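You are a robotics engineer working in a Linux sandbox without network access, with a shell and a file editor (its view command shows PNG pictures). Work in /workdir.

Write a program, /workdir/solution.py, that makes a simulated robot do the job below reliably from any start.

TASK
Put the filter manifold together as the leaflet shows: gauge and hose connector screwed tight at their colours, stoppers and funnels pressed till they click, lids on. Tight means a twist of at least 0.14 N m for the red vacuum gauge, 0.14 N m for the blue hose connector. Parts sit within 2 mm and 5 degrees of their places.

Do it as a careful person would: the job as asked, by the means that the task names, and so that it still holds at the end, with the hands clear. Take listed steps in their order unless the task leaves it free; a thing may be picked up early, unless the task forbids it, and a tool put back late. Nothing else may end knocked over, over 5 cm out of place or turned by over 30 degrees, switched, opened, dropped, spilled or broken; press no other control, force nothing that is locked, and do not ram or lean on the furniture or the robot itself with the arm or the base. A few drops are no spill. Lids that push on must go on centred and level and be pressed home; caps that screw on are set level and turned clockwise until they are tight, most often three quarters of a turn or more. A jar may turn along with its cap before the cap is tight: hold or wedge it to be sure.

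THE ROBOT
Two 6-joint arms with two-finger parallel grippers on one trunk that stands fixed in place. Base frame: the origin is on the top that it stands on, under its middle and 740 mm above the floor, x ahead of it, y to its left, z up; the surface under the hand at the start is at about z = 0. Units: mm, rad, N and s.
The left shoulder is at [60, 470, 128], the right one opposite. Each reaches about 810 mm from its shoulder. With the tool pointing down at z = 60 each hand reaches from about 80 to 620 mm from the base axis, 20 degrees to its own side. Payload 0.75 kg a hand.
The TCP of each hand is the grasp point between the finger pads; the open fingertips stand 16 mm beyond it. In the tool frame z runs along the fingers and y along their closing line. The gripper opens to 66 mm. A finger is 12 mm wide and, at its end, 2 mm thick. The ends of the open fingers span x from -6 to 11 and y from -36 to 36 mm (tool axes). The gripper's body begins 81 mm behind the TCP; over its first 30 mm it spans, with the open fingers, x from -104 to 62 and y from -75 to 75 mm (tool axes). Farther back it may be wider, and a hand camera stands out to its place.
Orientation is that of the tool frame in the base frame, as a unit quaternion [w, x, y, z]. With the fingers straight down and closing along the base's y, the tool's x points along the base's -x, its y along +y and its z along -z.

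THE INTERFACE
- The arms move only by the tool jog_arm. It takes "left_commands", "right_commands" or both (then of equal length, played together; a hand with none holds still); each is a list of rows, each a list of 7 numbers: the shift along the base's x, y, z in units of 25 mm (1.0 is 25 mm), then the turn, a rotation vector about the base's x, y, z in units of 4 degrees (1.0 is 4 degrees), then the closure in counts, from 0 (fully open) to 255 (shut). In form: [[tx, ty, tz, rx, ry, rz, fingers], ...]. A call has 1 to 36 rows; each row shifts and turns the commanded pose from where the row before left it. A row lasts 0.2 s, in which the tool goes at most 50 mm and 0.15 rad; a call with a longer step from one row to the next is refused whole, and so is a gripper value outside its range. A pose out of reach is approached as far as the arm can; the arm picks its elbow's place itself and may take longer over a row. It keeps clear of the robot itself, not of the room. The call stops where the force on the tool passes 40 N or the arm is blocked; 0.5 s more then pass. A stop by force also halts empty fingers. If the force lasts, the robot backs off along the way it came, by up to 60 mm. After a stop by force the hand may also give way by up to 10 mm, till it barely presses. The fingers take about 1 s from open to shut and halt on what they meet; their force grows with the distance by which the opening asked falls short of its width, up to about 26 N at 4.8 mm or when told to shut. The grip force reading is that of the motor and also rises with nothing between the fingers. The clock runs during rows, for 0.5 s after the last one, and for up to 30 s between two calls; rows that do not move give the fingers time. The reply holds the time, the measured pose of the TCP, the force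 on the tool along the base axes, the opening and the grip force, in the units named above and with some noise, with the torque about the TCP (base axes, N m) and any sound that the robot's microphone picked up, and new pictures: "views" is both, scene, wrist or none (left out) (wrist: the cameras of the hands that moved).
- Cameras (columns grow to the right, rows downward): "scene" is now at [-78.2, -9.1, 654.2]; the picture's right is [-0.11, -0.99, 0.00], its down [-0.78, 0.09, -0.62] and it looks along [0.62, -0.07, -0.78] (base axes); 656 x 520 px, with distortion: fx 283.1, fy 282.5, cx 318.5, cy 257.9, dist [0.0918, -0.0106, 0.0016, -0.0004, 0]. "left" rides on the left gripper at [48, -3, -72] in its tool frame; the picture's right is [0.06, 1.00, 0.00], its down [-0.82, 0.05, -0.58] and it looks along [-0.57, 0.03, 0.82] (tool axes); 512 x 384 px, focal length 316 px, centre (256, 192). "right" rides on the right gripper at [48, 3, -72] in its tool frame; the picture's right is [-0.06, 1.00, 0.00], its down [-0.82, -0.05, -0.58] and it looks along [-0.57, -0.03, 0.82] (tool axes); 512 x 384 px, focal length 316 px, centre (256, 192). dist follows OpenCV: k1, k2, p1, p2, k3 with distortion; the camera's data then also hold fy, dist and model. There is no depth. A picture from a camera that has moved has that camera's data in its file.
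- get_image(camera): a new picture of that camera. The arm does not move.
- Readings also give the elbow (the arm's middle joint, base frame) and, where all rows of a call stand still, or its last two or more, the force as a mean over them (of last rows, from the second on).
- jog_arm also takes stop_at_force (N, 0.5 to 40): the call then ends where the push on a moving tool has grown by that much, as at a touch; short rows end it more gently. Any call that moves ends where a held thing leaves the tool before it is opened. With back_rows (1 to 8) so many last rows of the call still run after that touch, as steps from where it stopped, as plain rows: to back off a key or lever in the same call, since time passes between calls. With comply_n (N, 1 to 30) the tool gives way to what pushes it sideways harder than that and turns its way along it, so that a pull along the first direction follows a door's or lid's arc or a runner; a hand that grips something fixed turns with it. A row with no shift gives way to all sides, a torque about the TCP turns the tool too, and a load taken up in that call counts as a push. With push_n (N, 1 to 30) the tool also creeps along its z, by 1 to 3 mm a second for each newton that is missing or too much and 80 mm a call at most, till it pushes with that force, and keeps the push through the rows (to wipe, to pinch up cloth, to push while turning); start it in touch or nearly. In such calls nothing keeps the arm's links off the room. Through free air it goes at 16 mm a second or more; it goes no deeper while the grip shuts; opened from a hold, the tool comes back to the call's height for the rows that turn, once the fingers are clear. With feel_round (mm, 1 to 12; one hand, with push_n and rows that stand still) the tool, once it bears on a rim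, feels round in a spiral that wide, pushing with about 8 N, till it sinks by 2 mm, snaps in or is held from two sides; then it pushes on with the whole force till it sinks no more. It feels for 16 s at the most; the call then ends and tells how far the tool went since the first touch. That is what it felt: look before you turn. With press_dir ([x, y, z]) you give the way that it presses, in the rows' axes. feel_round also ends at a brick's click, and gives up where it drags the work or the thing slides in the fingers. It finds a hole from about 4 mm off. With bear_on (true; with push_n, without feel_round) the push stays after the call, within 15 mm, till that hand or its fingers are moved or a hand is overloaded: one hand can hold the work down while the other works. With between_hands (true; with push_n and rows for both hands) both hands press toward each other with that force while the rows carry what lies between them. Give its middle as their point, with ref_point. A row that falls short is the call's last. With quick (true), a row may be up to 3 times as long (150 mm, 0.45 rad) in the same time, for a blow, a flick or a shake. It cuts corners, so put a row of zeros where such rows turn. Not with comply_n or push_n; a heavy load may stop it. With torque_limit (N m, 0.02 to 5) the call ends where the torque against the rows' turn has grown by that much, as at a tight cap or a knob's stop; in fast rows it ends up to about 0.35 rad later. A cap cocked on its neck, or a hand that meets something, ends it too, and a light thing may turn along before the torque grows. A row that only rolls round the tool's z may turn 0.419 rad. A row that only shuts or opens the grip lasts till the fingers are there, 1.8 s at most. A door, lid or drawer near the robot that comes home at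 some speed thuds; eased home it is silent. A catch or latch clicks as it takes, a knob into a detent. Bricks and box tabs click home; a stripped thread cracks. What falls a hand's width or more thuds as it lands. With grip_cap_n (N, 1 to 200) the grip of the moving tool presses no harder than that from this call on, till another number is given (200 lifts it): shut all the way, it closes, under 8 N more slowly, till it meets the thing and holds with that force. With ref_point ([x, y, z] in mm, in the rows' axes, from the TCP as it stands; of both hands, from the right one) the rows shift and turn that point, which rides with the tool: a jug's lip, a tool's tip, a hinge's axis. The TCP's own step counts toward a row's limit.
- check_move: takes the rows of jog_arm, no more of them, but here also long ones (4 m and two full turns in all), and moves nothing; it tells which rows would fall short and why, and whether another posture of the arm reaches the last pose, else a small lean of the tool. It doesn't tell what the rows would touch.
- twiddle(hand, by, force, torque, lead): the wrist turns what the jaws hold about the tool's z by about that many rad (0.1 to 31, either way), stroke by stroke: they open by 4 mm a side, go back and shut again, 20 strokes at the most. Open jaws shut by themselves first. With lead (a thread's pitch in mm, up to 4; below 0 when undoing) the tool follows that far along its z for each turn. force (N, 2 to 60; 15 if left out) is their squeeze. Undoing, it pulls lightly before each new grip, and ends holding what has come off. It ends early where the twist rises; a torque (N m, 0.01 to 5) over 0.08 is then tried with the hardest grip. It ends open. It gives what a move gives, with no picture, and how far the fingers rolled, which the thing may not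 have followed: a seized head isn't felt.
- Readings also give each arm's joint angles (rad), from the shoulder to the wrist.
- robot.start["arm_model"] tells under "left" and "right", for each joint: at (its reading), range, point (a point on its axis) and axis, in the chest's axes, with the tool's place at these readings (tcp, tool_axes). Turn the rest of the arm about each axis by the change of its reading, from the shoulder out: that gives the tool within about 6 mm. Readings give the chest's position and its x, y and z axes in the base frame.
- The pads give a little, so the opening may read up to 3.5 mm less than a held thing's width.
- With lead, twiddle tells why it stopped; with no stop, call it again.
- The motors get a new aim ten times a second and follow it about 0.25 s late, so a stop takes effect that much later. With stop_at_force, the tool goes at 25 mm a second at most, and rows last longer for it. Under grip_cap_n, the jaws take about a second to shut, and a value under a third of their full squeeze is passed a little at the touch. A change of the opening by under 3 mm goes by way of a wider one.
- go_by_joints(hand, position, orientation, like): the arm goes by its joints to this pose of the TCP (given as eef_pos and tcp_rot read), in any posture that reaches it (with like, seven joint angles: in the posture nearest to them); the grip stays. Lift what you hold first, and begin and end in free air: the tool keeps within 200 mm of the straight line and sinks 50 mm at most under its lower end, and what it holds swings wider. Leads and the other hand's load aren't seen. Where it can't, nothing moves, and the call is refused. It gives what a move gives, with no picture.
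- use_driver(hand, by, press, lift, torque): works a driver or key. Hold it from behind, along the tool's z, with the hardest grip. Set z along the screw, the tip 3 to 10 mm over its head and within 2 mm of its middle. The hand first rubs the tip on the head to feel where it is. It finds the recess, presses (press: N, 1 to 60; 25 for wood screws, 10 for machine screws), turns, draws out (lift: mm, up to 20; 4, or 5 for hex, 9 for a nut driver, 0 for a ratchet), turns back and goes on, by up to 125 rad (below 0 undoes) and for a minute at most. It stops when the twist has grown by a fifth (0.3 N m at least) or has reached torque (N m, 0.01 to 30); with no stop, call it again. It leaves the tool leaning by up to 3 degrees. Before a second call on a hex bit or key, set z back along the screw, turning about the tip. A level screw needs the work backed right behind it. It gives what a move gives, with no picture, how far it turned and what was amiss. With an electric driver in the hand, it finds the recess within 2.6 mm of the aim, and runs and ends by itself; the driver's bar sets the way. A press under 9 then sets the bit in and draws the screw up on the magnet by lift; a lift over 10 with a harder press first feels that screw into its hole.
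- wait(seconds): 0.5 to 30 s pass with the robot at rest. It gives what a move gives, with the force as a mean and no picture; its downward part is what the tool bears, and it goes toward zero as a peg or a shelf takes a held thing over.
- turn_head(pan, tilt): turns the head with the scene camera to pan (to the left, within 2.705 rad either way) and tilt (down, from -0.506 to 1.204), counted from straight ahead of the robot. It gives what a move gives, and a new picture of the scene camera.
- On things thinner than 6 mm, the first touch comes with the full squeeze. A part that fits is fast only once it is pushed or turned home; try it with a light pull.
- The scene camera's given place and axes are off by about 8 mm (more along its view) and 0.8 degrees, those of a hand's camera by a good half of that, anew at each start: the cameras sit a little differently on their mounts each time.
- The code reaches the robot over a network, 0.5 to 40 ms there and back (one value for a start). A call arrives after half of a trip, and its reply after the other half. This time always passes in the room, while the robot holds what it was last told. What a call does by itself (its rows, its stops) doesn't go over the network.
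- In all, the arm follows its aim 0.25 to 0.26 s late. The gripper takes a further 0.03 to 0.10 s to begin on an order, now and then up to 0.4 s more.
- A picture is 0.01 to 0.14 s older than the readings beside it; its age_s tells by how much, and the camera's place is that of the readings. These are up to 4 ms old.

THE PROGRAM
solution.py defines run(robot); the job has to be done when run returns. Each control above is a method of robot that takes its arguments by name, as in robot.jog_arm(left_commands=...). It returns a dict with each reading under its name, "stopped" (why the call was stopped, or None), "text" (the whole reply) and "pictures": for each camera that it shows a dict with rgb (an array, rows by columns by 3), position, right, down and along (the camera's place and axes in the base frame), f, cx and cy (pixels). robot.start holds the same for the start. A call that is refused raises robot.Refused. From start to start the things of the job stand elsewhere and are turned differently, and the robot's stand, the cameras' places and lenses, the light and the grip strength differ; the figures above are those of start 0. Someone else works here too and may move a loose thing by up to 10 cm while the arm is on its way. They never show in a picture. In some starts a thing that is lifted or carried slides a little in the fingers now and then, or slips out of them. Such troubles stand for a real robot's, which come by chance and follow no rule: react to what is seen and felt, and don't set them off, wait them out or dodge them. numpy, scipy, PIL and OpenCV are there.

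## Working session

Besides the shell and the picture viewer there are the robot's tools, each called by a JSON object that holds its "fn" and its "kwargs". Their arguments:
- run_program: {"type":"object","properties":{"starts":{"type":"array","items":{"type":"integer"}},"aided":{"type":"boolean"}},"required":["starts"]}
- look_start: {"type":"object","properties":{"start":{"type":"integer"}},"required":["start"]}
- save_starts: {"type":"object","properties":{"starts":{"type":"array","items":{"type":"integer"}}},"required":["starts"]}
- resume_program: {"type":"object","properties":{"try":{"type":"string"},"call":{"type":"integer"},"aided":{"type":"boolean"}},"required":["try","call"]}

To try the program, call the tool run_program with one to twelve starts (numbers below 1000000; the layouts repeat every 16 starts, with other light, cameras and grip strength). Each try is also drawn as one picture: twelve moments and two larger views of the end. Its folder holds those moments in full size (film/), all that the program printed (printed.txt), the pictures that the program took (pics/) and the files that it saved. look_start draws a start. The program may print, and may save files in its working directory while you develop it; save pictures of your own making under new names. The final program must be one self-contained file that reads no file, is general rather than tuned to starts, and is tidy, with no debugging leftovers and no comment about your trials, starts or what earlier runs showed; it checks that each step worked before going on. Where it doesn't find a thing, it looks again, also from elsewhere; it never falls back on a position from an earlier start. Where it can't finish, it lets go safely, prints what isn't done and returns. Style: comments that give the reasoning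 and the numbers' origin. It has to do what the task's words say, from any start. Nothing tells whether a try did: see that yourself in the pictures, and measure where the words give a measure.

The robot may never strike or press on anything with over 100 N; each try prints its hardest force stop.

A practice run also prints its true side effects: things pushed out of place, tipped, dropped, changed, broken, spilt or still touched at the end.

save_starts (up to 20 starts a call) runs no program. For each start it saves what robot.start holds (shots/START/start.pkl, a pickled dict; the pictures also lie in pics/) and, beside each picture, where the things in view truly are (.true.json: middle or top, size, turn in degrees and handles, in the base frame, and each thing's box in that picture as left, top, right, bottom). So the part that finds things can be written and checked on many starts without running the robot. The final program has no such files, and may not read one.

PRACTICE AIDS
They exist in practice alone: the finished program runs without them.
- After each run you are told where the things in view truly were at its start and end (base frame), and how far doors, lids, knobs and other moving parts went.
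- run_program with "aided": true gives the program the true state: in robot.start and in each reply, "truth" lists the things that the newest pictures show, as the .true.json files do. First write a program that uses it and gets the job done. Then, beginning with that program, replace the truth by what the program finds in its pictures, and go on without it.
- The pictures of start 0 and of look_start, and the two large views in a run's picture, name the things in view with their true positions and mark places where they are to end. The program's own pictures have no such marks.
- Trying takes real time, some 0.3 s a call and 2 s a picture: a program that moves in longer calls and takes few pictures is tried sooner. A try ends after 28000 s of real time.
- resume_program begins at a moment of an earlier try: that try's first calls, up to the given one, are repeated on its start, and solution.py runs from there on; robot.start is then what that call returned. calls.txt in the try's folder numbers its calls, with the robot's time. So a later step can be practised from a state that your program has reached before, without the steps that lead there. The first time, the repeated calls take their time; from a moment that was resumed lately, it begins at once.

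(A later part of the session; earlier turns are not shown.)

```bash
cd /workdir && ls dev dev/src && wc -l dev/src/* && cat dev/build.py && cat dev/src/10_geometry.py dev/src/20_shapes.py dev/src/25_parts.py
```

```text
dev:
__pycache__
ba.py
brief.py
build.py
ck.py
colstat.py
devtail.py
e1.py
e2.py
e3.py
e4.py
ed.py
exp_util.py
fit3.py
fit_finger.py
fit_man.py
fit_parts.py
fit_parts2.py
fric.py
fric2.py
fric3.py
hand_meas.py
harness.py
heard.py
kcal.py
kerr.py
kfit.py
kin.py
lagfit.py
lagv.py
layouts.py
phys1.py
rect.py
show.py
slide.py
sol.py
src
stiff.py
sweep1.py
sweep2.py
t_a.py
t_board.py
t_body.py
t_c.py
t_c2.py
t_cal.py
t_cl2.py
t_clue.py
t_empty.py
t_empty2.py
t_f.py
t_find.py
t_id2.py
t_id3.py
t_id3b.py
t_id4.py
t_id5.py
t_id6.py
t_id7.py
t_ident.py
t_lid.py
t_mc.py
t_q.py
t_q2.py
t_q3.py
t_q4.py
t_scr.py
t_stop.py
t_time.py
t_touch.py
t_under.py
t_wall.py
t_way.py
vis0.py

dev/src:
10_geometry.py
20_shapes.py
25_parts.py
30_vision.py
35_finding.py
40_arm.py
50_plan.py
60_bench.py
70_job.py
   99 dev/src/10_geometry.py
  142 dev/src/20_shapes.py
   59 dev/src/25_parts.py
  174 dev/src/30_vision.py
  137 dev/src/35_finding.py
  268 dev/src/40_arm.py
   83 dev/src/50_plan.py
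  346 dev/src/60_bench.py
  548 dev/src/70_job.py
 1856 total
"""build.py: dev/sol.py only | build.py final | build.py dev [testfile]"""
import ast,glob,sys
src=''.join(open(f).read() for f in sorted(glob.glob('/workdir/dev/src/*.py')))
def stripped(src):
    drop=set()
    for n in ast.walk(ast.parse(src)):
        if isinstance(n,ast.Expr) and isinstance(n.value,ast.Call) and getattr(n.value.func,'id','')=='note': drop|=set(range(n.lineno,n.end_lineno+1))
    out=''.join(l for i,l in enumerate(src.splitlines(True),1) if i not in drop); ast.parse(out); assert 'note(' not in out and 'DEG' not in out
    return out
PRE="__name__='sol'\nimport os,sys; os.environ['OMP_NUM_THREADS']=os.environ['OPENBLAS_NUM_THREADS']='1'; sys.path.insert(0,'/workdir/dev')\n"
open('/workdir/dev/sol.py','w').write(src+"\n\nDEG=np.array([1,1,1,57.3,57.3,57.3])\ndef note(*a): pass\n")
if len(sys.argv)>1:
    if sys.argv[1]=='final': open('/workdir/solution.py','w').write(stripped(src))
    else:
        opts=dict(a.split('=') for a in sys.argv[2:])
        extra=open(f'/workdir/dev/{opts["test"]}.py').read() if 'test' in opts else ''
        extra+="\nRESUME=%r\n"%('/workdir/runs/%s/ck_%s.pkl'%tuple(opts['resume'].split(':')) if 'resume' in opts else None)
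        open('/workdir/solution.py','w').write(PRE+src+"\n\n"+extra+"\n\n"+open('/workdir/dev/devtail.py').read())
"""Puts the filter manifold together.

Units are mm, rad and N. Poses are 4 x 4 matrices in the base frame. A small motion is six
numbers: a shift, then a turn about the origin of the thing that moves, both along the base axes.
"""
import contextlib
import functools
import itertools
from collections import namedtuple

import cv2
import numpy as np

rad = np.radians
norm = np.linalg.norm
UP = np.array([0.0, 0.0, 1.0])


# ---------------------------------------------------------------- poses

def unit(v):
    return v / (norm(v, axis=-1, keepdims=True) + 1e-12)


def cross(a, b):
    return a[..., [1, 2, 0]] * b[..., [2, 0, 1]] - a[..., [2, 0, 1]] * b[..., [1, 2, 0]]


def rot(*vector):
    return cv2.Rodrigues(np.array(vector, float))[0]


def rotvec(R):
    return cv2.Rodrigues(R)[0].ravel()


def angle(a, b):
    return float(np.arccos(np.clip(unit(a) @ unit(b), -1, 1)))


def pose(p=(0, 0, 0), R=np.eye(3)):
    T = np.eye(4)
    T[:3, :3], T[:3, 3] = R, p
    return T


def inv(T):
    return pose(-T[:3, 3] @ T[:3, :3], T[:3, :3].T)


def apply(T, P):
    return np.asarray(P, float) @ T[:3, :3].T + T[:3, 3]


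def nudge(T, d):
    return pose(T[:3, 3] + d[:3], rot(*d[3:]) @ T[:3, :3])


def gap(A, B):
    """The small motion that takes B to A."""
    return np.r_[A[:3, 3] - B[:3, 3], rotvec(A[:3, :3] @ B[:3, :3].T)]


def shifted(T, d):
    return pose(T[:3, 3] + d, T[:3, :3])


def bearing(v):
    return np.arctan2(v[1], v[0])


def flattened(T):
    """The nearest pose that stands flat on the table."""
    return pose(T[:3, 3] * (1, 1, 0), rot(0, 0, bearing(T[:3, 0])))


def lever(r):
    """Turns a small motion about one point into the same motion about the point r farther on."""
    L = np.eye(6)
    L[:3, 3:] = [[0, r[2], -r[1]], [-r[2], 0, r[0]], [r[1], -r[0], 0]]
    return L


def doubt(shift, turn, about=(0, 0, 0)):
    """Covariance of a pose, from standard errors of its shift and of its turn about a point."""
    L = lever(-np.asarray(about, float))
    return L @ np.diag(np.r_[np.ones(3) * shift, np.ones(3) * turn] ** 2) @ L.T


def from_quaternion(q):
    q = unit(np.array(q, float))
    return rot(*unit(q[1:]) * 2 * np.arctan2(norm(q[1:]), q[0]))


def to_quaternion(R):
    v = rotvec(R)
    return [float(x) for x in (np.cos(norm(v) / 2), *unit(v) * np.sin(norm(v) / 2))]


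# ---------------------------------------------------------------- shapes

class Lathe:
    """A solid of revolution about z.

    A row of the profile is (r, z, weight of the circle there, weight of the outline from there to
    the next row). It runs out along the bottom, up the outside and in along the top. The weights
    say how well these edges show in a picture; a circle with a negative one shows only from below.
    """

    def __init__(self, *profile):
        rows = np.array(profile, float)
        self.rz, self.circles, self.outlines = rows[:, :2], rows[:, 2], rows[:-1, 3]
        self.step = np.diff(self.rz, axis=0)
        self.normal = unit(self.step[:, ::-1] * [1, -1])
        self.corner = unit(np.r_[self.normal[:1], self.normal] + np.r_[self.normal, self.normal[-1:]])
        turn = np.arange(24) * np.pi / 12
        ring = np.c_[np.cos(turn), np.sin(turn), 0 * turn]
        rings = [r * ring + z * UP for r, z in self.rz]
        self.hulls = [np.r_[a, b] for a, b, n in zip(rings, rings[1:], self.normal) if n[0] > 0.05]
        self.points = np.concatenate(self.hulls)

    def edges(self, eye, spacing):
        """Rows of (point, tangent, outward normal, weight) along the edges that eye may see."""
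        def placed(turn, rz, normal, tangent, weight):
            out = np.c_[np.cos(turn), np.sin(turn), 0 * turn]
            along = cross(UP, out) if tangent is None else tangent[0] * out + tangent[1] * UP
            return np.c_[rz[:, :1] * out + rz[:, 1:] * UP, along, normal[0] * out + normal[1] * UP,
                         0 * turn + weight]
        rows = [np.zeros((0, 10))]
        circles = abs(self.circles) if eye[2] < 0 else self.circles.clip(0)
        for i in np.flatnonzero(circles):
            count = max(10, int(2 * np.pi * self.rz[i, 0] / spacing))
            turn = np.arange(count) * 2 * np.pi / count
            rows.append(placed(turn, self.rz[i:i + 1], self.corner[i], None, circles[i]))
        for i in np.flatnonzero(self.outlines):
            n, count = self.normal[i], max(1, int(norm(self.step[i]) / spacing))
            grazing = (n @ self.rz[i] - n[1] * eye[2]) / (n[0] * norm(eye[:2]) + 1e-9)
            if abs(grazing) < 0.98:
                turn = np.arctan2(eye[1], eye[0]) + np.repeat([-1, 1], count) * np.arccos(grazing)
                rz = self.rz[i] + np.tile(np.arange(count) + 0.5, 2)[:, None] / count * self.step[i]
                rows.append(placed(turn, rz, n, unit(self.step[i]), self.outlines[i]))
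        return np.concatenate(rows)

    def hides(self, eye, P):
        """For each point: does the ray from eye meet one of the profile's cones before it?"""
        d, z0 = P - eye, self.rz[:-1, 1]
        rise = np.where(abs(self.step[:, 1]) < 1e-3, 1e-3, self.step[:, 1])
        slope = self.step[:, 0] / rise
        r, dr = self.rz[:-1, 0] + slope * (eye[2] - z0), slope * d[:, 2:]
        a = (d[:, :2] ** 2).sum(1)[:, None] - dr ** 2 + 1e-9
        b, c = (d[:, :2] @ eye[:2])[:, None] - r * dr, eye[:2] @ eye[:2] - r * r
        square = b * b - a * c
        t = (-b + np.sqrt(abs(square)) * np.array([-1, 1])[:, None, None]) / a
        share = (eye[2] + t * d[:, 2:] - z0) / rise
        return ((square > 0) & (t > 0) & (t < 1) & (share >= 0) & (share <= 1)).any((0, 2))


class Prism:
    """A convex solid between two polygons. The edges along the sides in `plain` are not used."""

    def __init__(self, A, B, plain=()):
        A, B, count = np.array(A, float), np.array(B, float), len(A)
        self.points = np.r_[A, B]
        self.hulls = [self.points]
        sides = [(i, (i + 1) % count) for i in range(count)]
        faces = [A, B] + [np.array([A[i], A[j], B[j], B[i]]) for i, j in sides]
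        middles = np.array([f.mean(0) for f in faces])
        normals = unit(np.array([cross(f[2] - f[0], f[3] - f[1]) for f in faces]))
        self.normal = normals * np.sign(((middles - self.points.mean(0)) * normals).sum(1))[:, None]
        self.offset = (middles * self.normal).sum(1)
        self.lines = [(A[j], B[j], 2 + i, 2 + j) for i, j in sides]
        self.lines += [(P[i], P[j], k, 2 + i) for i, j in sides if i not in plain for k, P in enumerate((A, B))]

    def edges(self, eye, spacing):
        front, rows = self.normal @ eye > self.offset, [np.zeros((0, 10))]
        for a, b, i, j in self.lines:
            if front[i] != front[j]:
                count = max(1, int(norm(b - a) / spacing))
                rest = np.r_[unit(b - a), unit(self.normal[i] + self.normal[j]), 1]
                rows.append(np.c_[a + (np.arange(count)[:, None] + 0.5) / count * (b - a), np.tile(rest, (count, 1))])
        return np.concatenate(rows)

    def hides(self, eye, P):
        rate = (P - eye) @ self.normal.T + 1e-9
        t = (self.offset - self.normal @ eye) / rate
        return np.where(rate < 0, t, 0).max(1) < np.where(rate > 0, t, 1).min(1).clip(max=1)


def box(x, y, z):
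    return [(x[0], y[0], z), (x[1], y[0], z), (x[1], y[1], z), (x[0], y[1], z)]


# All sizes below were measured by fitting these outlines to close pictures from many sides.
# A model is a list of (solid, its pose in the model). A part's origin is the middle of its bottom.
CUP_X, PORT_X = (-82.8, 0.0, 82.8), 138.3        # along the manifold, from its red to its blue end
CUP = Lathe((0, 47.4, 0, 0), (14, 49.4, 0, 0), (18, 51.4, .5, 1), (18, 75, 1, 0), (16.6, 75, 0, 0),
            (15, 73.9, 1, 0), (15, 54, 0, 0), (0, 54, 0, 0))
PORT = Lathe((0, 36, 0, 0), (11.1, 36, 0, 0), (11.1, 49.4, 1, 1), (11.1, 59.2, 1, 0), (11.1, 62, 1, 0),
             (6.1, 62, 0, 0), (5.4, 61.3, 1, 0), (5.4, 50, 0, 0), (0, 50, 0, 0))
TUBE = Lathe((0, -150, 0, 0), (12.5, -150, 0, 0), (12.5, -125, 0, .5), (12.5, 125, 0, 0), (12.5, 150, 0, 0),
             (0, 150, 0, 0))
FOOT = Prism(*([(x, *yz) for yz in ((-60, 3), (60, 3), (60, 13.5), (20, 47.5), (-20, 47.5), (-60, 13.5))]
               for x in (-4.5, 4.5)), plain=[0])
MANIFOLD = ([(CUP, pose((x, 0, 0))) for x in CUP_X] + [(PORT, pose((s * PORT_X, 0, 0))) for s in (-1, 1)]
            + [(FOOT, pose((s * 156.5, 0, 0))) for s in (-1, 1)] + [(TUBE, pose((0, 0, 30), rot(0, np.pi / 2, 0)))])

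# The leaflet's board leans back by 30 degrees. Its origin is the middle of its foot.
BOARD = [(Prism(box((0, 3), (-214, 214), 0), box((0, 3), (-214, 214), 297)), pose(R=rot(0, rad(30), 0)))]

SHAPES = dict(
    gauge=Lathe((0, 0, 0, 0), (3.5, 0, 0, 0), (4.5, 1, .5, 1), (4.5, 10, 0, 0), (8.7, 10, .5, .5), (8.7, 22.3, 0, 0),
                (19.9, 22.3, 0, 0), (21, 23.4, 1, 1), (21, 40.9, 1, 0), (19.9, 42, 0, 0), (18.9, 42, 1, 0),
                (0, 42, 0, 0)),
    connector=Lathe((0, 0, 0, 0), (3.4, 0, .7, 0), (4.4, 1, 0, 1), (4.4, 9.5, 0, 0), (12.8, 9.5, 1, 1),
                    (12.8, 25, 1, 0), (4, 25, 0, 0), (5.2, 28.5, 0, .6), (5.2, 43, 0, .6), (4.1, 49.7, 1.5, 0),
                    (0, 49.7, 0, 0)),
    stopper=Lathe((0, 0, 0, 0), (12, 0, .5, 1), (14.55, 3.4, .5, 1), (14.55, 14.6, 0, 0), (18, 14.6, 1, 1),
                  (18, 25, 1, 0), (7.35, 25, 1, 0), (5.3, 23.2, 1, 0), (5.3, 1, 0, 0), (0, 1, 0, 0)),
    base=Lathe((0, 0, 0, 0), (3.9, 0, 0, 0), (4.9, 1, .5, 1), (4.9, 25, 0, 0), (10.8, 25, 1, 1), (10.8, 28.6, 0, 1),
               (26, 38, 1, 1), (26, 50.5, 1, 0), (23.7, 50.5, 1, 0), (23.4, 46, .5, 0), (0, 46, 0, 0)),
    frit=Lathe((0, 0, 0, 0), (21.5, 0, 0, 0), (22, 1.5, 1, 1), (22, 9, 1, 0), (0, 9, 0, 0)),
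    funnel=Lathe((26.5, 0, 0, 0), (30, 0, 1, 1), (30, 14.7, .5, 0), (27.4, 14.8, 0, 1), (29.1, 78, 1, 0),
                 (26.6, 78, 1, 0), (25, 14, 0, 0), (26.5, 0, 0, 0)),
    lid=Lathe((0, 0, 0, 0), (23.3, 0, -1, 0), (24, 6, 0, 0), (30, 6, -1, 0), (30, 8.5, 1, 0), (7.9, 9.6, 1, 1),
              (7.9, 23.5, 1, 0), (6.5, 25, .5, 0), (0, 25, 0, 0)))

# A finger in the tool frame, with its tip's inner face at y = 0: a wedge, and the bow behind it.
TIP_X, TIP_Z = 4.6, 15.4                          # the middle of the tip's edge
FINGER = Prism(box((-0.4, 9.6), (-0.07, 1.67), TIP_Z), box((-20.25, 20.6), (5.4, 26), -40))
BOW = Prism(box((-20, 23), (5, 22), -37), box((-25, 31), (6, 27), -52))


def fingers(opening):
    mirrors = [np.diag([1.0, s, 1, 1]) @ pose((0, opening / 2, 0)) for s in (-1, 1)]
    return [(solid, T) for T in mirrors for solid in (FINGER, BOW)]


def moved(model, T):
    return [(solid, T @ S) for solid, S in model]


# ---------------------------------------------------------------- the parts

# The diameter that is gripped, where that is on the axis, and how far the fingertips go past it.
Grip = namedtuple("Grip", "width height depth")
# top, bottom: the grip for fitting it, and the one for when it lies upside down.
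# seat: the height of its bottom over the table when it is home; entry: how much higher it first meets its seat.
# push: the force reading that shows it to be down; latches: how many must have clicked in its stack by then.
# leans: in degrees, how it lies when it has fallen over; bulk: cylinders (radius, from z, to z) that hold it.
# marks: its coloured pieces (tint, from z, to z, the share of their picture that surely shows the tint).
Kind = namedtuple("Kind", "top bottom seat entry push latches leans bulk marks")
KINDS = dict(                                      # in the leaflet's order
    gauge=Kind(Grip(42, 33, 6), Grip(17.4, 14, 3), 52.7, 9.3, 8, 0, (90, 55),
               [(9, 0, 22), (21, 22, 42)], [("red", 23, 42, .03)]),
    connector=Kind(Grip(25.6, 18, 5), Grip(25.6, 14, 4), 52.5, 9.5, 8, 0, (90, 70, 110),
                   [(5, 0, 50), (13, 10, 25)], [("blue", 10, 25, .85), ("amber", 0, 9, .3)]),
    stopper=Kind(Grip(36, 22, 3.5), Grip(29.1, 6, 3.5), 61.7, 13, 9, 1, (75,),
                 [(15, 0, 15), (18, 15, 25)], [("blue", 0, 25, .8)]),
    base=Kind(Grip(52, 45, 6), Grip(9.8, 12, 6), 60.7, 26.5, 9, 0, (60,),
              [(5, 0, 25), (18, 25, 34), (26, 34, 50.5)], [("white", 0, 51, .1)]),
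    frit=Kind(Grip(44, 7.5, 2.5), None, 106.5, 5, 7, 0, (), [(22, 0, 9)], [("white", 0, 9, .3)]),
    funnel=Kind(Grip(57.6, 66, 6), Grip(60, 7, 5), 103.5, 8, 9, 2, (90,), [(30, 0, 78)], [("amber", 0, 78, .25)]),
    lid=Kind(Grip(15.8, 18.5, 5), Grip(60, 7, 4), 174.2, 6.8, 9, 2, (145,),
             [(30, 0, 9.5), (8, 9, 25)], [("dark", 10, 25, .5)]))
SEATS = dict({kind: CUP_X for kind in KINDS}, gauge=(-PORT_X,), connector=(PORT_X,))
THREADED = dict(gauge=31, connector=18)           # where they are gripped for screwing
OVERTURNED = rad(125)                             # fingers that are tilted more against its axis hold its bottom


def grip_of(kind, tilt):
    return KINDS[kind].bottom if abs(tilt) > OVERTURNED else KINDS[kind].top


class Part:
    """A part and its pose: in the base frame if loose, in the tool's if held, in the manifold's if fitted."""

    def __init__(self, kind, T, cov=None):
        self.kind, self.pose, self.cov = kind, T, cov

    def model(self, T=None):
        return [(SHAPES[self.kind], self.pose if T is None else T)]

    def middle(self):
        return apply(self.pose, KINDS[self.kind].top.height * UP)

    def tilt(self):
        """Of the fingers that hold it, against its axis."""
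        return angle(self.pose[:3, 2], -UP)

    def doubt(self, shift, turn):
        return doubt(shift, turn, self.middle() - self.pose[:3, 3])


def lying(kind, place, lean, turn):
    """The pose of a part that rests at a place, with its axis leaning toward the compass direction `turn`."""
    R = rot(0, 0, turn) @ rot(0, lean, 0)
    middle = np.mean(KINDS[kind].marks[0][1:3]) * R[:, 2]          # of its main colour, by which it is found
    return pose(np.r_[(place - middle)[:2], place[2] - (SHAPES[kind].points @ R[2]).min()], R)
```

```bash
cd /workdir && cat dev/src/30_vision.py dev/src/35_finding.py
```

```text
# ---------------------------------------------------------------- fitting outlines to pictures

Fit = namedtuple("Fit", "pose cov quality count")


def camera_pose(picture):
    u, _, v = np.linalg.svd(np.array([picture["right"], picture["down"], picture["along"]], float).T)
    return pose(picture["position"], u @ v)


class View:
    """A picture, the pose it was taken from, and the places in it that something else hides."""

    def __init__(self, picture, T):
        self.pose, self.dist = T, picture.get("dist")
        self.f = np.array([picture["f"], picture.get("fy", picture["f"])])
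        self.centre = np.array([picture["cx"], picture["cy"]]) - 0.5     # counted from a pixel's middle
        self.image = cv2.GaussianBlur(picture["rgb"].astype(np.float32), (0, 0), 0.6)
        self.size = np.array(self.image.shape[1::-1])
        self.hidden = np.zeros(self.image.shape[:2], bool)
        self.screens = []                          # solids in the base frame that may stand in the way
        self.field = None

    def project(self, P):
        X = (P - self.pose[:3, 3]) @ self.pose[:3, :3]
        u = (X[..., :2] / np.maximum(X[..., 2:], 1)).clip(-8, 8)
        if self.dist is not None:
            k1, k2, p1, p2, k3 = self.dist
            x, y = u[..., 0], u[..., 1]
            r2 = np.minimum(x * x + y * y, 3)                # the lens model holds inside the picture only
            k = 1 + r2 * (k1 + r2 * (k2 + r2 * k3))
            u = np.stack([x * k + 2 * p1 * x * y + p2 * (r2 + 2 * x * x),
                          y * k + 2 * p2 * x * y + p1 * (r2 + 2 * y * y)], -1)
        return u * self.f + self.centre

    def at(self, image, uv, outside=0):
        """The image's values at these places."""
        i = uv.round().astype(int)
        inside = ((i > 2) & (i < self.size - 3)).all(-1)
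        values = image[i[..., 1] * inside, i[..., 0] * inside]
        values[~inside] = outside
        return values

    def shadow(self, model, margin=0):
        """Where the model covers the picture, widened by a margin in pixels."""
        mask = np.zeros(self.hidden.shape, np.uint8)
        for solid, T in model:
            for hull in solid.hulls:
                cv2.fillConvexPoly(mask, cv2.convexHull(self.project(apply(T, hull)).round().astype(np.int32)), 1)
        return cv2.dilate(mask, np.ones((2 * margin + 1,) * 2, np.uint8)) > 0

    def outline(self, model, T, hidden):
        """Points on the model's visible edges, about 5 px apart: place and tangent in the model, and weight."""
        eye = apply(inv(T), self.pose[:3, 3])
        rows = []
        for solid, S in model:
            local = apply(inv(S), eye)
            e = solid.edges(local, 5 * norm(local - solid.points.mean(0)) / self.f[0])
            rows.append(np.c_[apply(S, e[:, :3]), e[:, 3:6] @ S[:3, :3].T, e[:, 6:9] @ S[:3, :3].T, e[:, 9]])
        e = np.concatenate(rows)
        e = e[~self.at(hidden, self.project(apply(T, e[:, :3])), True)]
        for solid, S in model + moved(self.screens, inv(T)):
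            e = e[~solid.hides(apply(inv(S), eye), apply(inv(S), e[:, :3] + 0.15 * e[:, 6:9]))]
        return e[:, :3], e[:, 3:6], e[:, 9]

    def linearise(self, points, tangents, T):
        """The points' places in the picture, the edges' normals, and how the places follow a small motion."""
        P = apply(T, points)
        uv = self.project(P)
        J = np.stack([self.project(P + 0.1 * axis) - uv for axis in np.eye(3)], -1) / 0.1
        t = unit(np.einsum("nij,nj->ni", J, tangents @ T[:3, :3].T))
        return uv, t[:, ::-1] * [1, -1], np.concatenate([J, cross((P - T[:3, 3])[:, None], J)], -1)

    def nearest_edges(self, uv, n, reach):
        """Looks along each normal for an edge: its distance in pixels, and its strength from 0 to 1."""
        s = np.arange(-reach - 1, reach + 1.01, 0.5)
        line = uv[:, None] + s[:, None] * n[:, None]
        colours = sum(cv2.remap(self.image, (line + k * (n[:, None, ::-1] * [1, -1])).astype(np.float32), None,
                                cv2.INTER_LINEAR, borderMode=cv2.BORDER_REPLICATE) for k in (-1, 0, 1))
        g = norm(colours[:, 2:] - colours[:, :-2], axis=2) / (3 * np.sqrt(3))       # grey levels per pixel
        peak = (g[:, 1:-1] > g[:, :-2]) & (g[:, 1:-1] >= g[:, 2:])
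        score = peak * np.minimum(g[:, 1:-1], 25) * np.exp(-(s[2:-2] / reach) ** 2)
        i, j = np.arange(len(g)), score.argmax(1) + 1
        a, b, c = g[i, j - 1], g[i, j], g[i, j + 1]
        found = score.max(1) > 0
        return found * (s[j + 1] + 0.25 * (a - c) / np.minimum(a - 2 * b + c, -1e-6)), found * np.minimum(b / 6, 1)

    def agreement(self, uv, n, weights, reach):
        """For each shift of up to `reach` pixels: how well the picture's edges run along the outline."""
        if self.field is None:
            soft = cv2.GaussianBlur(self.image, (0, 0), 1.0)
            gx, gy = cv2.Sobel(soft, -1, 1, 0) / 8, cv2.Sobel(soft, -1, 0, 1) / 8
            xx, xy, yy = (gx * gx).mean(2), (gx * gy).mean(2), (gy * gy).mean(2)
            gain = np.minimum(np.sqrt(xx + yy) / 6, 1) / (xx + yy + 1e-6) * ~self.hidden
            # Twice the edge's direction, so that it doesn't matter which side is the brighter one.
            self.field = [np.pad(part * gain, 120) for part in (xx - yy, 2 * xy)]
        total = np.zeros((2 * reach + 1,) * 2, np.float32)
        places = uv.round().astype(int).clip(-30, self.size + 29) + 120
        for (x, y), a, b in zip(places.tolist(), (weights * (n[:, 0] ** 2 - n[:, 1] ** 2)).tolist(),
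                                (weights * 2 * n[:, 0] * n[:, 1]).tolist()):
            window = np.s_[y - reach:y + reach + 1, x - reach:x + reach + 1]
            total += a * self.field[0][window] + b * self.field[1][window]
        return total / weights.sum()

    def likeliest(self, model, poses, reach, count):
        """The few of these poses whose outlines suit the picture best when shifted by up to `reach` mm."""
        scored = []
        for T in poses:
            points, tangents, weights = self.outline(model, T, self.hidden)
            if len(points) >= 12:
                uv, n, J = self.linearise(points, tangents, T)
                drift = J.mean(0)[:, :2]           # the thing slides on the table
                pixels = int(min(reach * norm(drift, 2), 60))
                score = self.agreement(uv, n, weights, pixels)
                shift = np.array(np.unravel_index(score.argmax(), score.shape))[::-1] - pixels
                scored.append((score.max(), shifted(T, np.r_[np.linalg.lstsq(drift, shift, rcond=None)[0], 0])))
        return [T for _, T in sorted(scored, key=lambda s: -s[0])[:count]]

    def fit(self, model, T0, cov, hidden=None):
        """The model's pose that suits the picture best, given that it is near T0 with this covariance."""
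        hidden = self.hidden if hidden is None else hidden
        points, tangents, weights = self.outline(model, T0, hidden)
        best, best_score = Fit(T0, cov, 0.0, 0), -np.inf
        if len(points) < 12:
            return best
        prior = np.linalg.inv(cov)
        uv, n, J = self.linearise(points, tangents, T0)
        # The doubt splits into a shift of the whole outline, which is searched through, and a change
        # of its form, which is sampled.
        drift = J.mean(0)
        drift_cov = drift @ cov @ drift.T + np.eye(2)
        gain = cov @ drift.T @ np.linalg.inv(drift_cov)
        form_cov = cov - gain @ drift @ cov
        across = np.einsum("ni,nij->nj", n, J)
        blur = np.sqrt(np.einsum("ni,ij,nj->n", across, form_cov, across).mean())
        reach = int(min(3 * np.sqrt(drift_cov.diagonal().max()) + 1, 90))
        shifts = np.stack(np.meshgrid(*[np.arange(-reach, reach + 1)] * 2), -1)
        penalty = 0.006 * np.einsum("abi,ij,abj->ab", shifts, np.linalg.inv(drift_cov), shifts)
        draws = np.random.default_rng(0).multivariate_normal(np.zeros(6), form_cov, int(min(1 + 2 * blur ** 2, 40)))
        draws[0] = 0
        some, starts = np.s_[::1 + len(points) // 160], []
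        for d in draws:
            for _ in range(1 + (reach > 25)):      # a long shift changes the form too, so it is searched again
                uv, n, _ = self.linearise(points[some], tangents[some], nudge(T0, d))
                score = self.agreement(uv, n, weights[some], reach) - penalty
                d = d + gain @ shifts.reshape(-1, 2)[score.argmax()]
            starts.append((score.max(), d))
        for _, d in sorted(starts, key=lambda s: -s[0])[:4]:
            fit = self.refine(model, nudge(T0, d), T0, prior, hidden, blur)
            d = gap(fit.pose, T0)
            score = fit.quality - 0.004 * d @ prior @ d
            if score > best_score:
                best, best_score = fit, score
        return best

    def refine(self, model, T, T0, prior, hidden, blur):
        reaches = [6, 4] * int(blur > 2.5) + [4, 3, 3, 2, 2, 2]
        for k, reach in enumerate(reaches):
            if k in (0, len(reaches) - 3):
                points, tangents, weights = self.outline(model, T, hidden)
                if len(points) < 12:
                    return Fit(T0, np.linalg.inv(prior), 0.0, 0)
            uv, n, J = self.linearise(points, tangents, T)
            across = np.einsum("ni,nij->nj", n, J)
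            offset, strength = self.nearest_edges(uv, n, reach)
            # An edge is good to 0.35 px, but neighbours err alike: at most 60 count as independent.
            w = weights * strength / (1 + (offset / (0.4 * reach)) ** 2) * min(1, 60 / len(uv)) / 0.35 ** 2
            cov = np.linalg.inv(across.T * w @ across + prior)
            T = nudge(T, cov @ (across.T @ (w * offset) - prior @ gap(T, T0)))
        # Points that fall together count once, or else a rim seen edge-on would suit any straight edge.
        weights = weights / (norm(uv[:, None] - uv, axis=2) < 2.5).sum(1)
        return Fit(T, cov, float(np.average(strength * np.exp(-(offset / 0.8) ** 2), weights=weights)), len(uv))


# ---------------------------------------------------------------- finding things by colour

CELL = 3.0                                        # the table's top within the arms' reach, as a grid
TABLE = np.stack(np.meshgrid(np.arange(-30, 750, CELL), np.arange(-690, 690, CELL), 0.0, indexing="ij"), -1)[:, :, 0]
# For each tint: the height and radius of the patch that a part shows of it, and the least score that counts.
PATCHES = dict(red=(30, 18, .15), blue=(20, 13, .15), amber=(40, 36, .3), dark=(22, 7, .45), white=(30, 20, .35))


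def ramp(x, low, high):
    return np.clip((x - low) / (high - low), 0, 1)


@functools.lru_cache(4)
def tints(view):
    """For each colour that things are told by: how well each pixel suits it, from 0 to 1.

    Light and cameras differ, so colours are taken as ratios to the wooden table, which is the warmer
    half of the light pixels on its top. Against it stoppers are 1.1 bluer in ln(red / blue), funnels
    0.5 warmer, and white parts 0.28 brighter in ln(blue).
    """
    logs = np.log(view.image + 5)
    top = view.at(logs, view.project(TABLE[35:190:3, 80:-80:3].reshape(-1, 3)))
    warm = top[:, 0] - top[:, 2]
    light = (top[:, 1] > 4.2) & (abs(warm) < 0.4)
    wood = np.median(top[light & (warm >= np.median(warm[light]))], 0) if light.sum() > 20 else np.log([169, 160, 143])
    r, g, b = (logs - wood).transpose(2, 0, 1)
    lit = ramp(g, -2.2, -1.8)                      # black has no colour
    return dict(blue=ramp(b - r, 0.6, 0.85) * lit, red=ramp(r - g, 0.3, 0.5) * lit,
                amber=ramp(r - b, 0.15, 0.3) * ramp(g - b, 0.08, 0.2) * lit,
                white=ramp(b, 0.05, 0.18) * ramp(b - r, 0.45, 0.3), dark=ramp(g, -0.6, -1.1),
                wood=ramp(abs(r - b), 0.14, 0.08) * ramp(g, -0.45, -0.3))


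def from_above(view, image, height):
    """An image as seen from straight above, for things at this height."""
    return view.at(image, view.project(TABLE + height * UP)).astype(np.float32)


def disc_mean(image, radius):
    size = 2 * int(round(radius / CELL)) + 1
    disc = cv2.getStructuringElement(cv2.MORPH_ELLIPSE, (size, size)).astype(np.float32)
    return cv2.filter2D(image, -1, disc / disc.sum(), borderType=cv2.BORDER_REPLICATE)


def peaks(score, radius, least):
    """Scores and grid places of the local maxima, best first."""
    size = 2 * int(radius / CELL) + 1
    score = cv2.GaussianBlur(score, (0, 0), 1.0)
    found = np.argwhere((score == cv2.dilate(score, np.ones((size, size), np.uint8))) & (score > least))
    return sorted(((float(score[i, j]), (i, j)) for i, j in found), reverse=True)


def spots(view, tint, height, radius, least):
    """Round patches of a tint with little of it around them: their scores and places."""
    image = from_above(view, tint, height)
    score = (disc_mean(image, radius) - disc_mean(image, 2 * radius)) * 4 / 3       # the disc less the ring
    return [(s, TABLE[cell] + height * UP) for s, cell in peaks(score, 20, least)]


def find_manifold(view):
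    """Five dark things in a row, the feet and the cups' holes, give guesses; the outline decides."""
    dark = tints(view)["dark"]
    low, high = from_above(view, dark, 15), from_above(view, dark, 70)
    foot, beside, hole = disc_mean(low, 3), disc_mean(low, 9), disc_mean(high, 9) - disc_mean(high, 27)
    turns, scores = rad(np.arange(0, 180, 4)), []
    for turn in turns:
        def there(image, x, y):
            return np.roll(image, -(rot(0, 0, turn)[:2, :2] @ (x, y) / CELL).round().astype(int), (0, 1))
        feet = [np.mean([there(foot, s * 156, y) - there(beside, s * 190, y) for y in (-45, -25, 25, 45)], 0)
                for s in (-1, 1)]
        holes = [there(hole, x, 0) for x in CUP_X]
        scores.append(sum(feet) + np.minimum(*feet) + sum(holes) + np.min(holes, 0))
    guesses = [pose(TABLE[cell], rot(0, 0, turns[np.argmax([s[cell] for s in scores])]))
               for _, cell in peaks(np.max(scores, 0), 20, 0.3)[:5]]
    fits = [view.fit(MANIFOLD, T, doubt((8, 8, 8), (0.015, 0.015, 0.05))) for T in guesses]
    return max(fits, key=lambda fit: fit.quality, default=None)


def find_board(view):
    """The board with the leaflet, which stands at the back of the table and faces the robot."""
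    poses = [pose((x, y, 0), rot(0, 0, turn)) for x in range(400, 701, 50) for y in range(-300, 301, 50)
             for turn in (-0.08, 0, 0.08)]
    fits = [view.fit(BOARD, T, doubt((12, 12, 6), (0.015, 0.03, 0.04))) for T in view.likeliest(BOARD, poses, 28, 4)]
    return max(fits, key=lambda fit: fit.quality, default=None)


Piece = namedtuple("Piece", "hulls")


def colouring(view, kind, T):
    """From 0 to 1: whether the part's coloured pieces show their tints, as far as they are in sight."""
    result = 1.0
    for tint, low, high, share in KINDS[kind].marks:
        piece, rest = (view.shadow([(Piece([h for h in SHAPES[kind].hulls if (low < h[:, 2].mean() < high) == own]), T)])
                       for own in (True, False))
        seen = piece & ~rest & ~view.hidden
        if seen.sum() > 30:
            result *= min(tints(view)[tint][seen].mean() / share, 1)
    return result


def credit(view, kind, fit):
    """How sure it is that a part is where it was expected. The hand shades what is near, and white most of all."""
    weight = 0 if KINDS[kind].marks[0][0] == "white" else 0.4
    return fit.quality * (1 - weight + weight * colouring(view, kind, fit.pose))


def shows_side(view, T):
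    """Whether a frit at T shows its shaded side. Its outline alone also suits the rim of an empty base."""
    turns = bearing(apply(inv(T), view.pose[:3, 3])) + np.linspace(-0.7, 0.7, 9)
    side, top = (view.at(view.image, view.project(apply(T, [rot(0, 0, turn) @ point for turn in turns]))).mean()
                 for point in ((22, 0, 6.8), (12, 0, 9)))
    return side < 0.75 * top                      # half as bright with a frit, as bright without


def identify(views, kind, place):
    """The likeliest pose of a part that rests near this place, and a score. One view alone leaves its lean in doubt."""
    model, best = [(SHAPES[kind], pose())], (0.0, None)
    ground = place * (1, 1, 0) + (9 if kind == "frit" else 3) * UP   # table or 6 mm tray; frits lie on 12 mm posts
    # Leans in degrees, headings to try, guesses to keep, doubt in the lean, and a handicap for being less likely.
    ways = (((0,), 1, 1, 0.008, 0), ((13,), 6, 2, 0.08, 0.04), (KINDS[kind].leans, 24, 3, 0.08, 0.02),
            ((180,) * (kind != "frit"), 1, 1, 0.03, 0))
    for (first, second), (leans, headings, keep, slack, handicap) in itertools.product((views, views[::-1]), ways):
        poses = [lying(kind, ground, rad(lean), 2 * np.pi * k / headings) for lean in leans for k in range(headings)]
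        for T in first.likeliest(model, poses, 30, keep):
            part = Part(kind, T)
            fit = first.fit(model, T, part.doubt((3, 3, 5), slack))
            fits = [fit := view.fit(model, fit.pose, fit.cov + part.doubt(1.2, 0.008)) for view in (second, first)]
            score = np.mean([f.quality * colouring(v, kind, f.pose) * min(f.count / 50, 1)   # a scrap suits anything
                             for v, f in zip((second, first), fits)]) - handicap
            # Upside down, a lid or a funnel has nearly the same outline as upright; and nothing sinks into the table.
            score -= 0.15 * (angle(fit.pose[:3, 2], UP) > OVERTURNED)
            score -= 0.3 * (apply(fit.pose, SHAPES[kind].points)[:, 2].min() < -9)
            best = max(best, (score, Part(kind, fit.pose, fit.cov)), key=lambda b: b[0])
    return best
```

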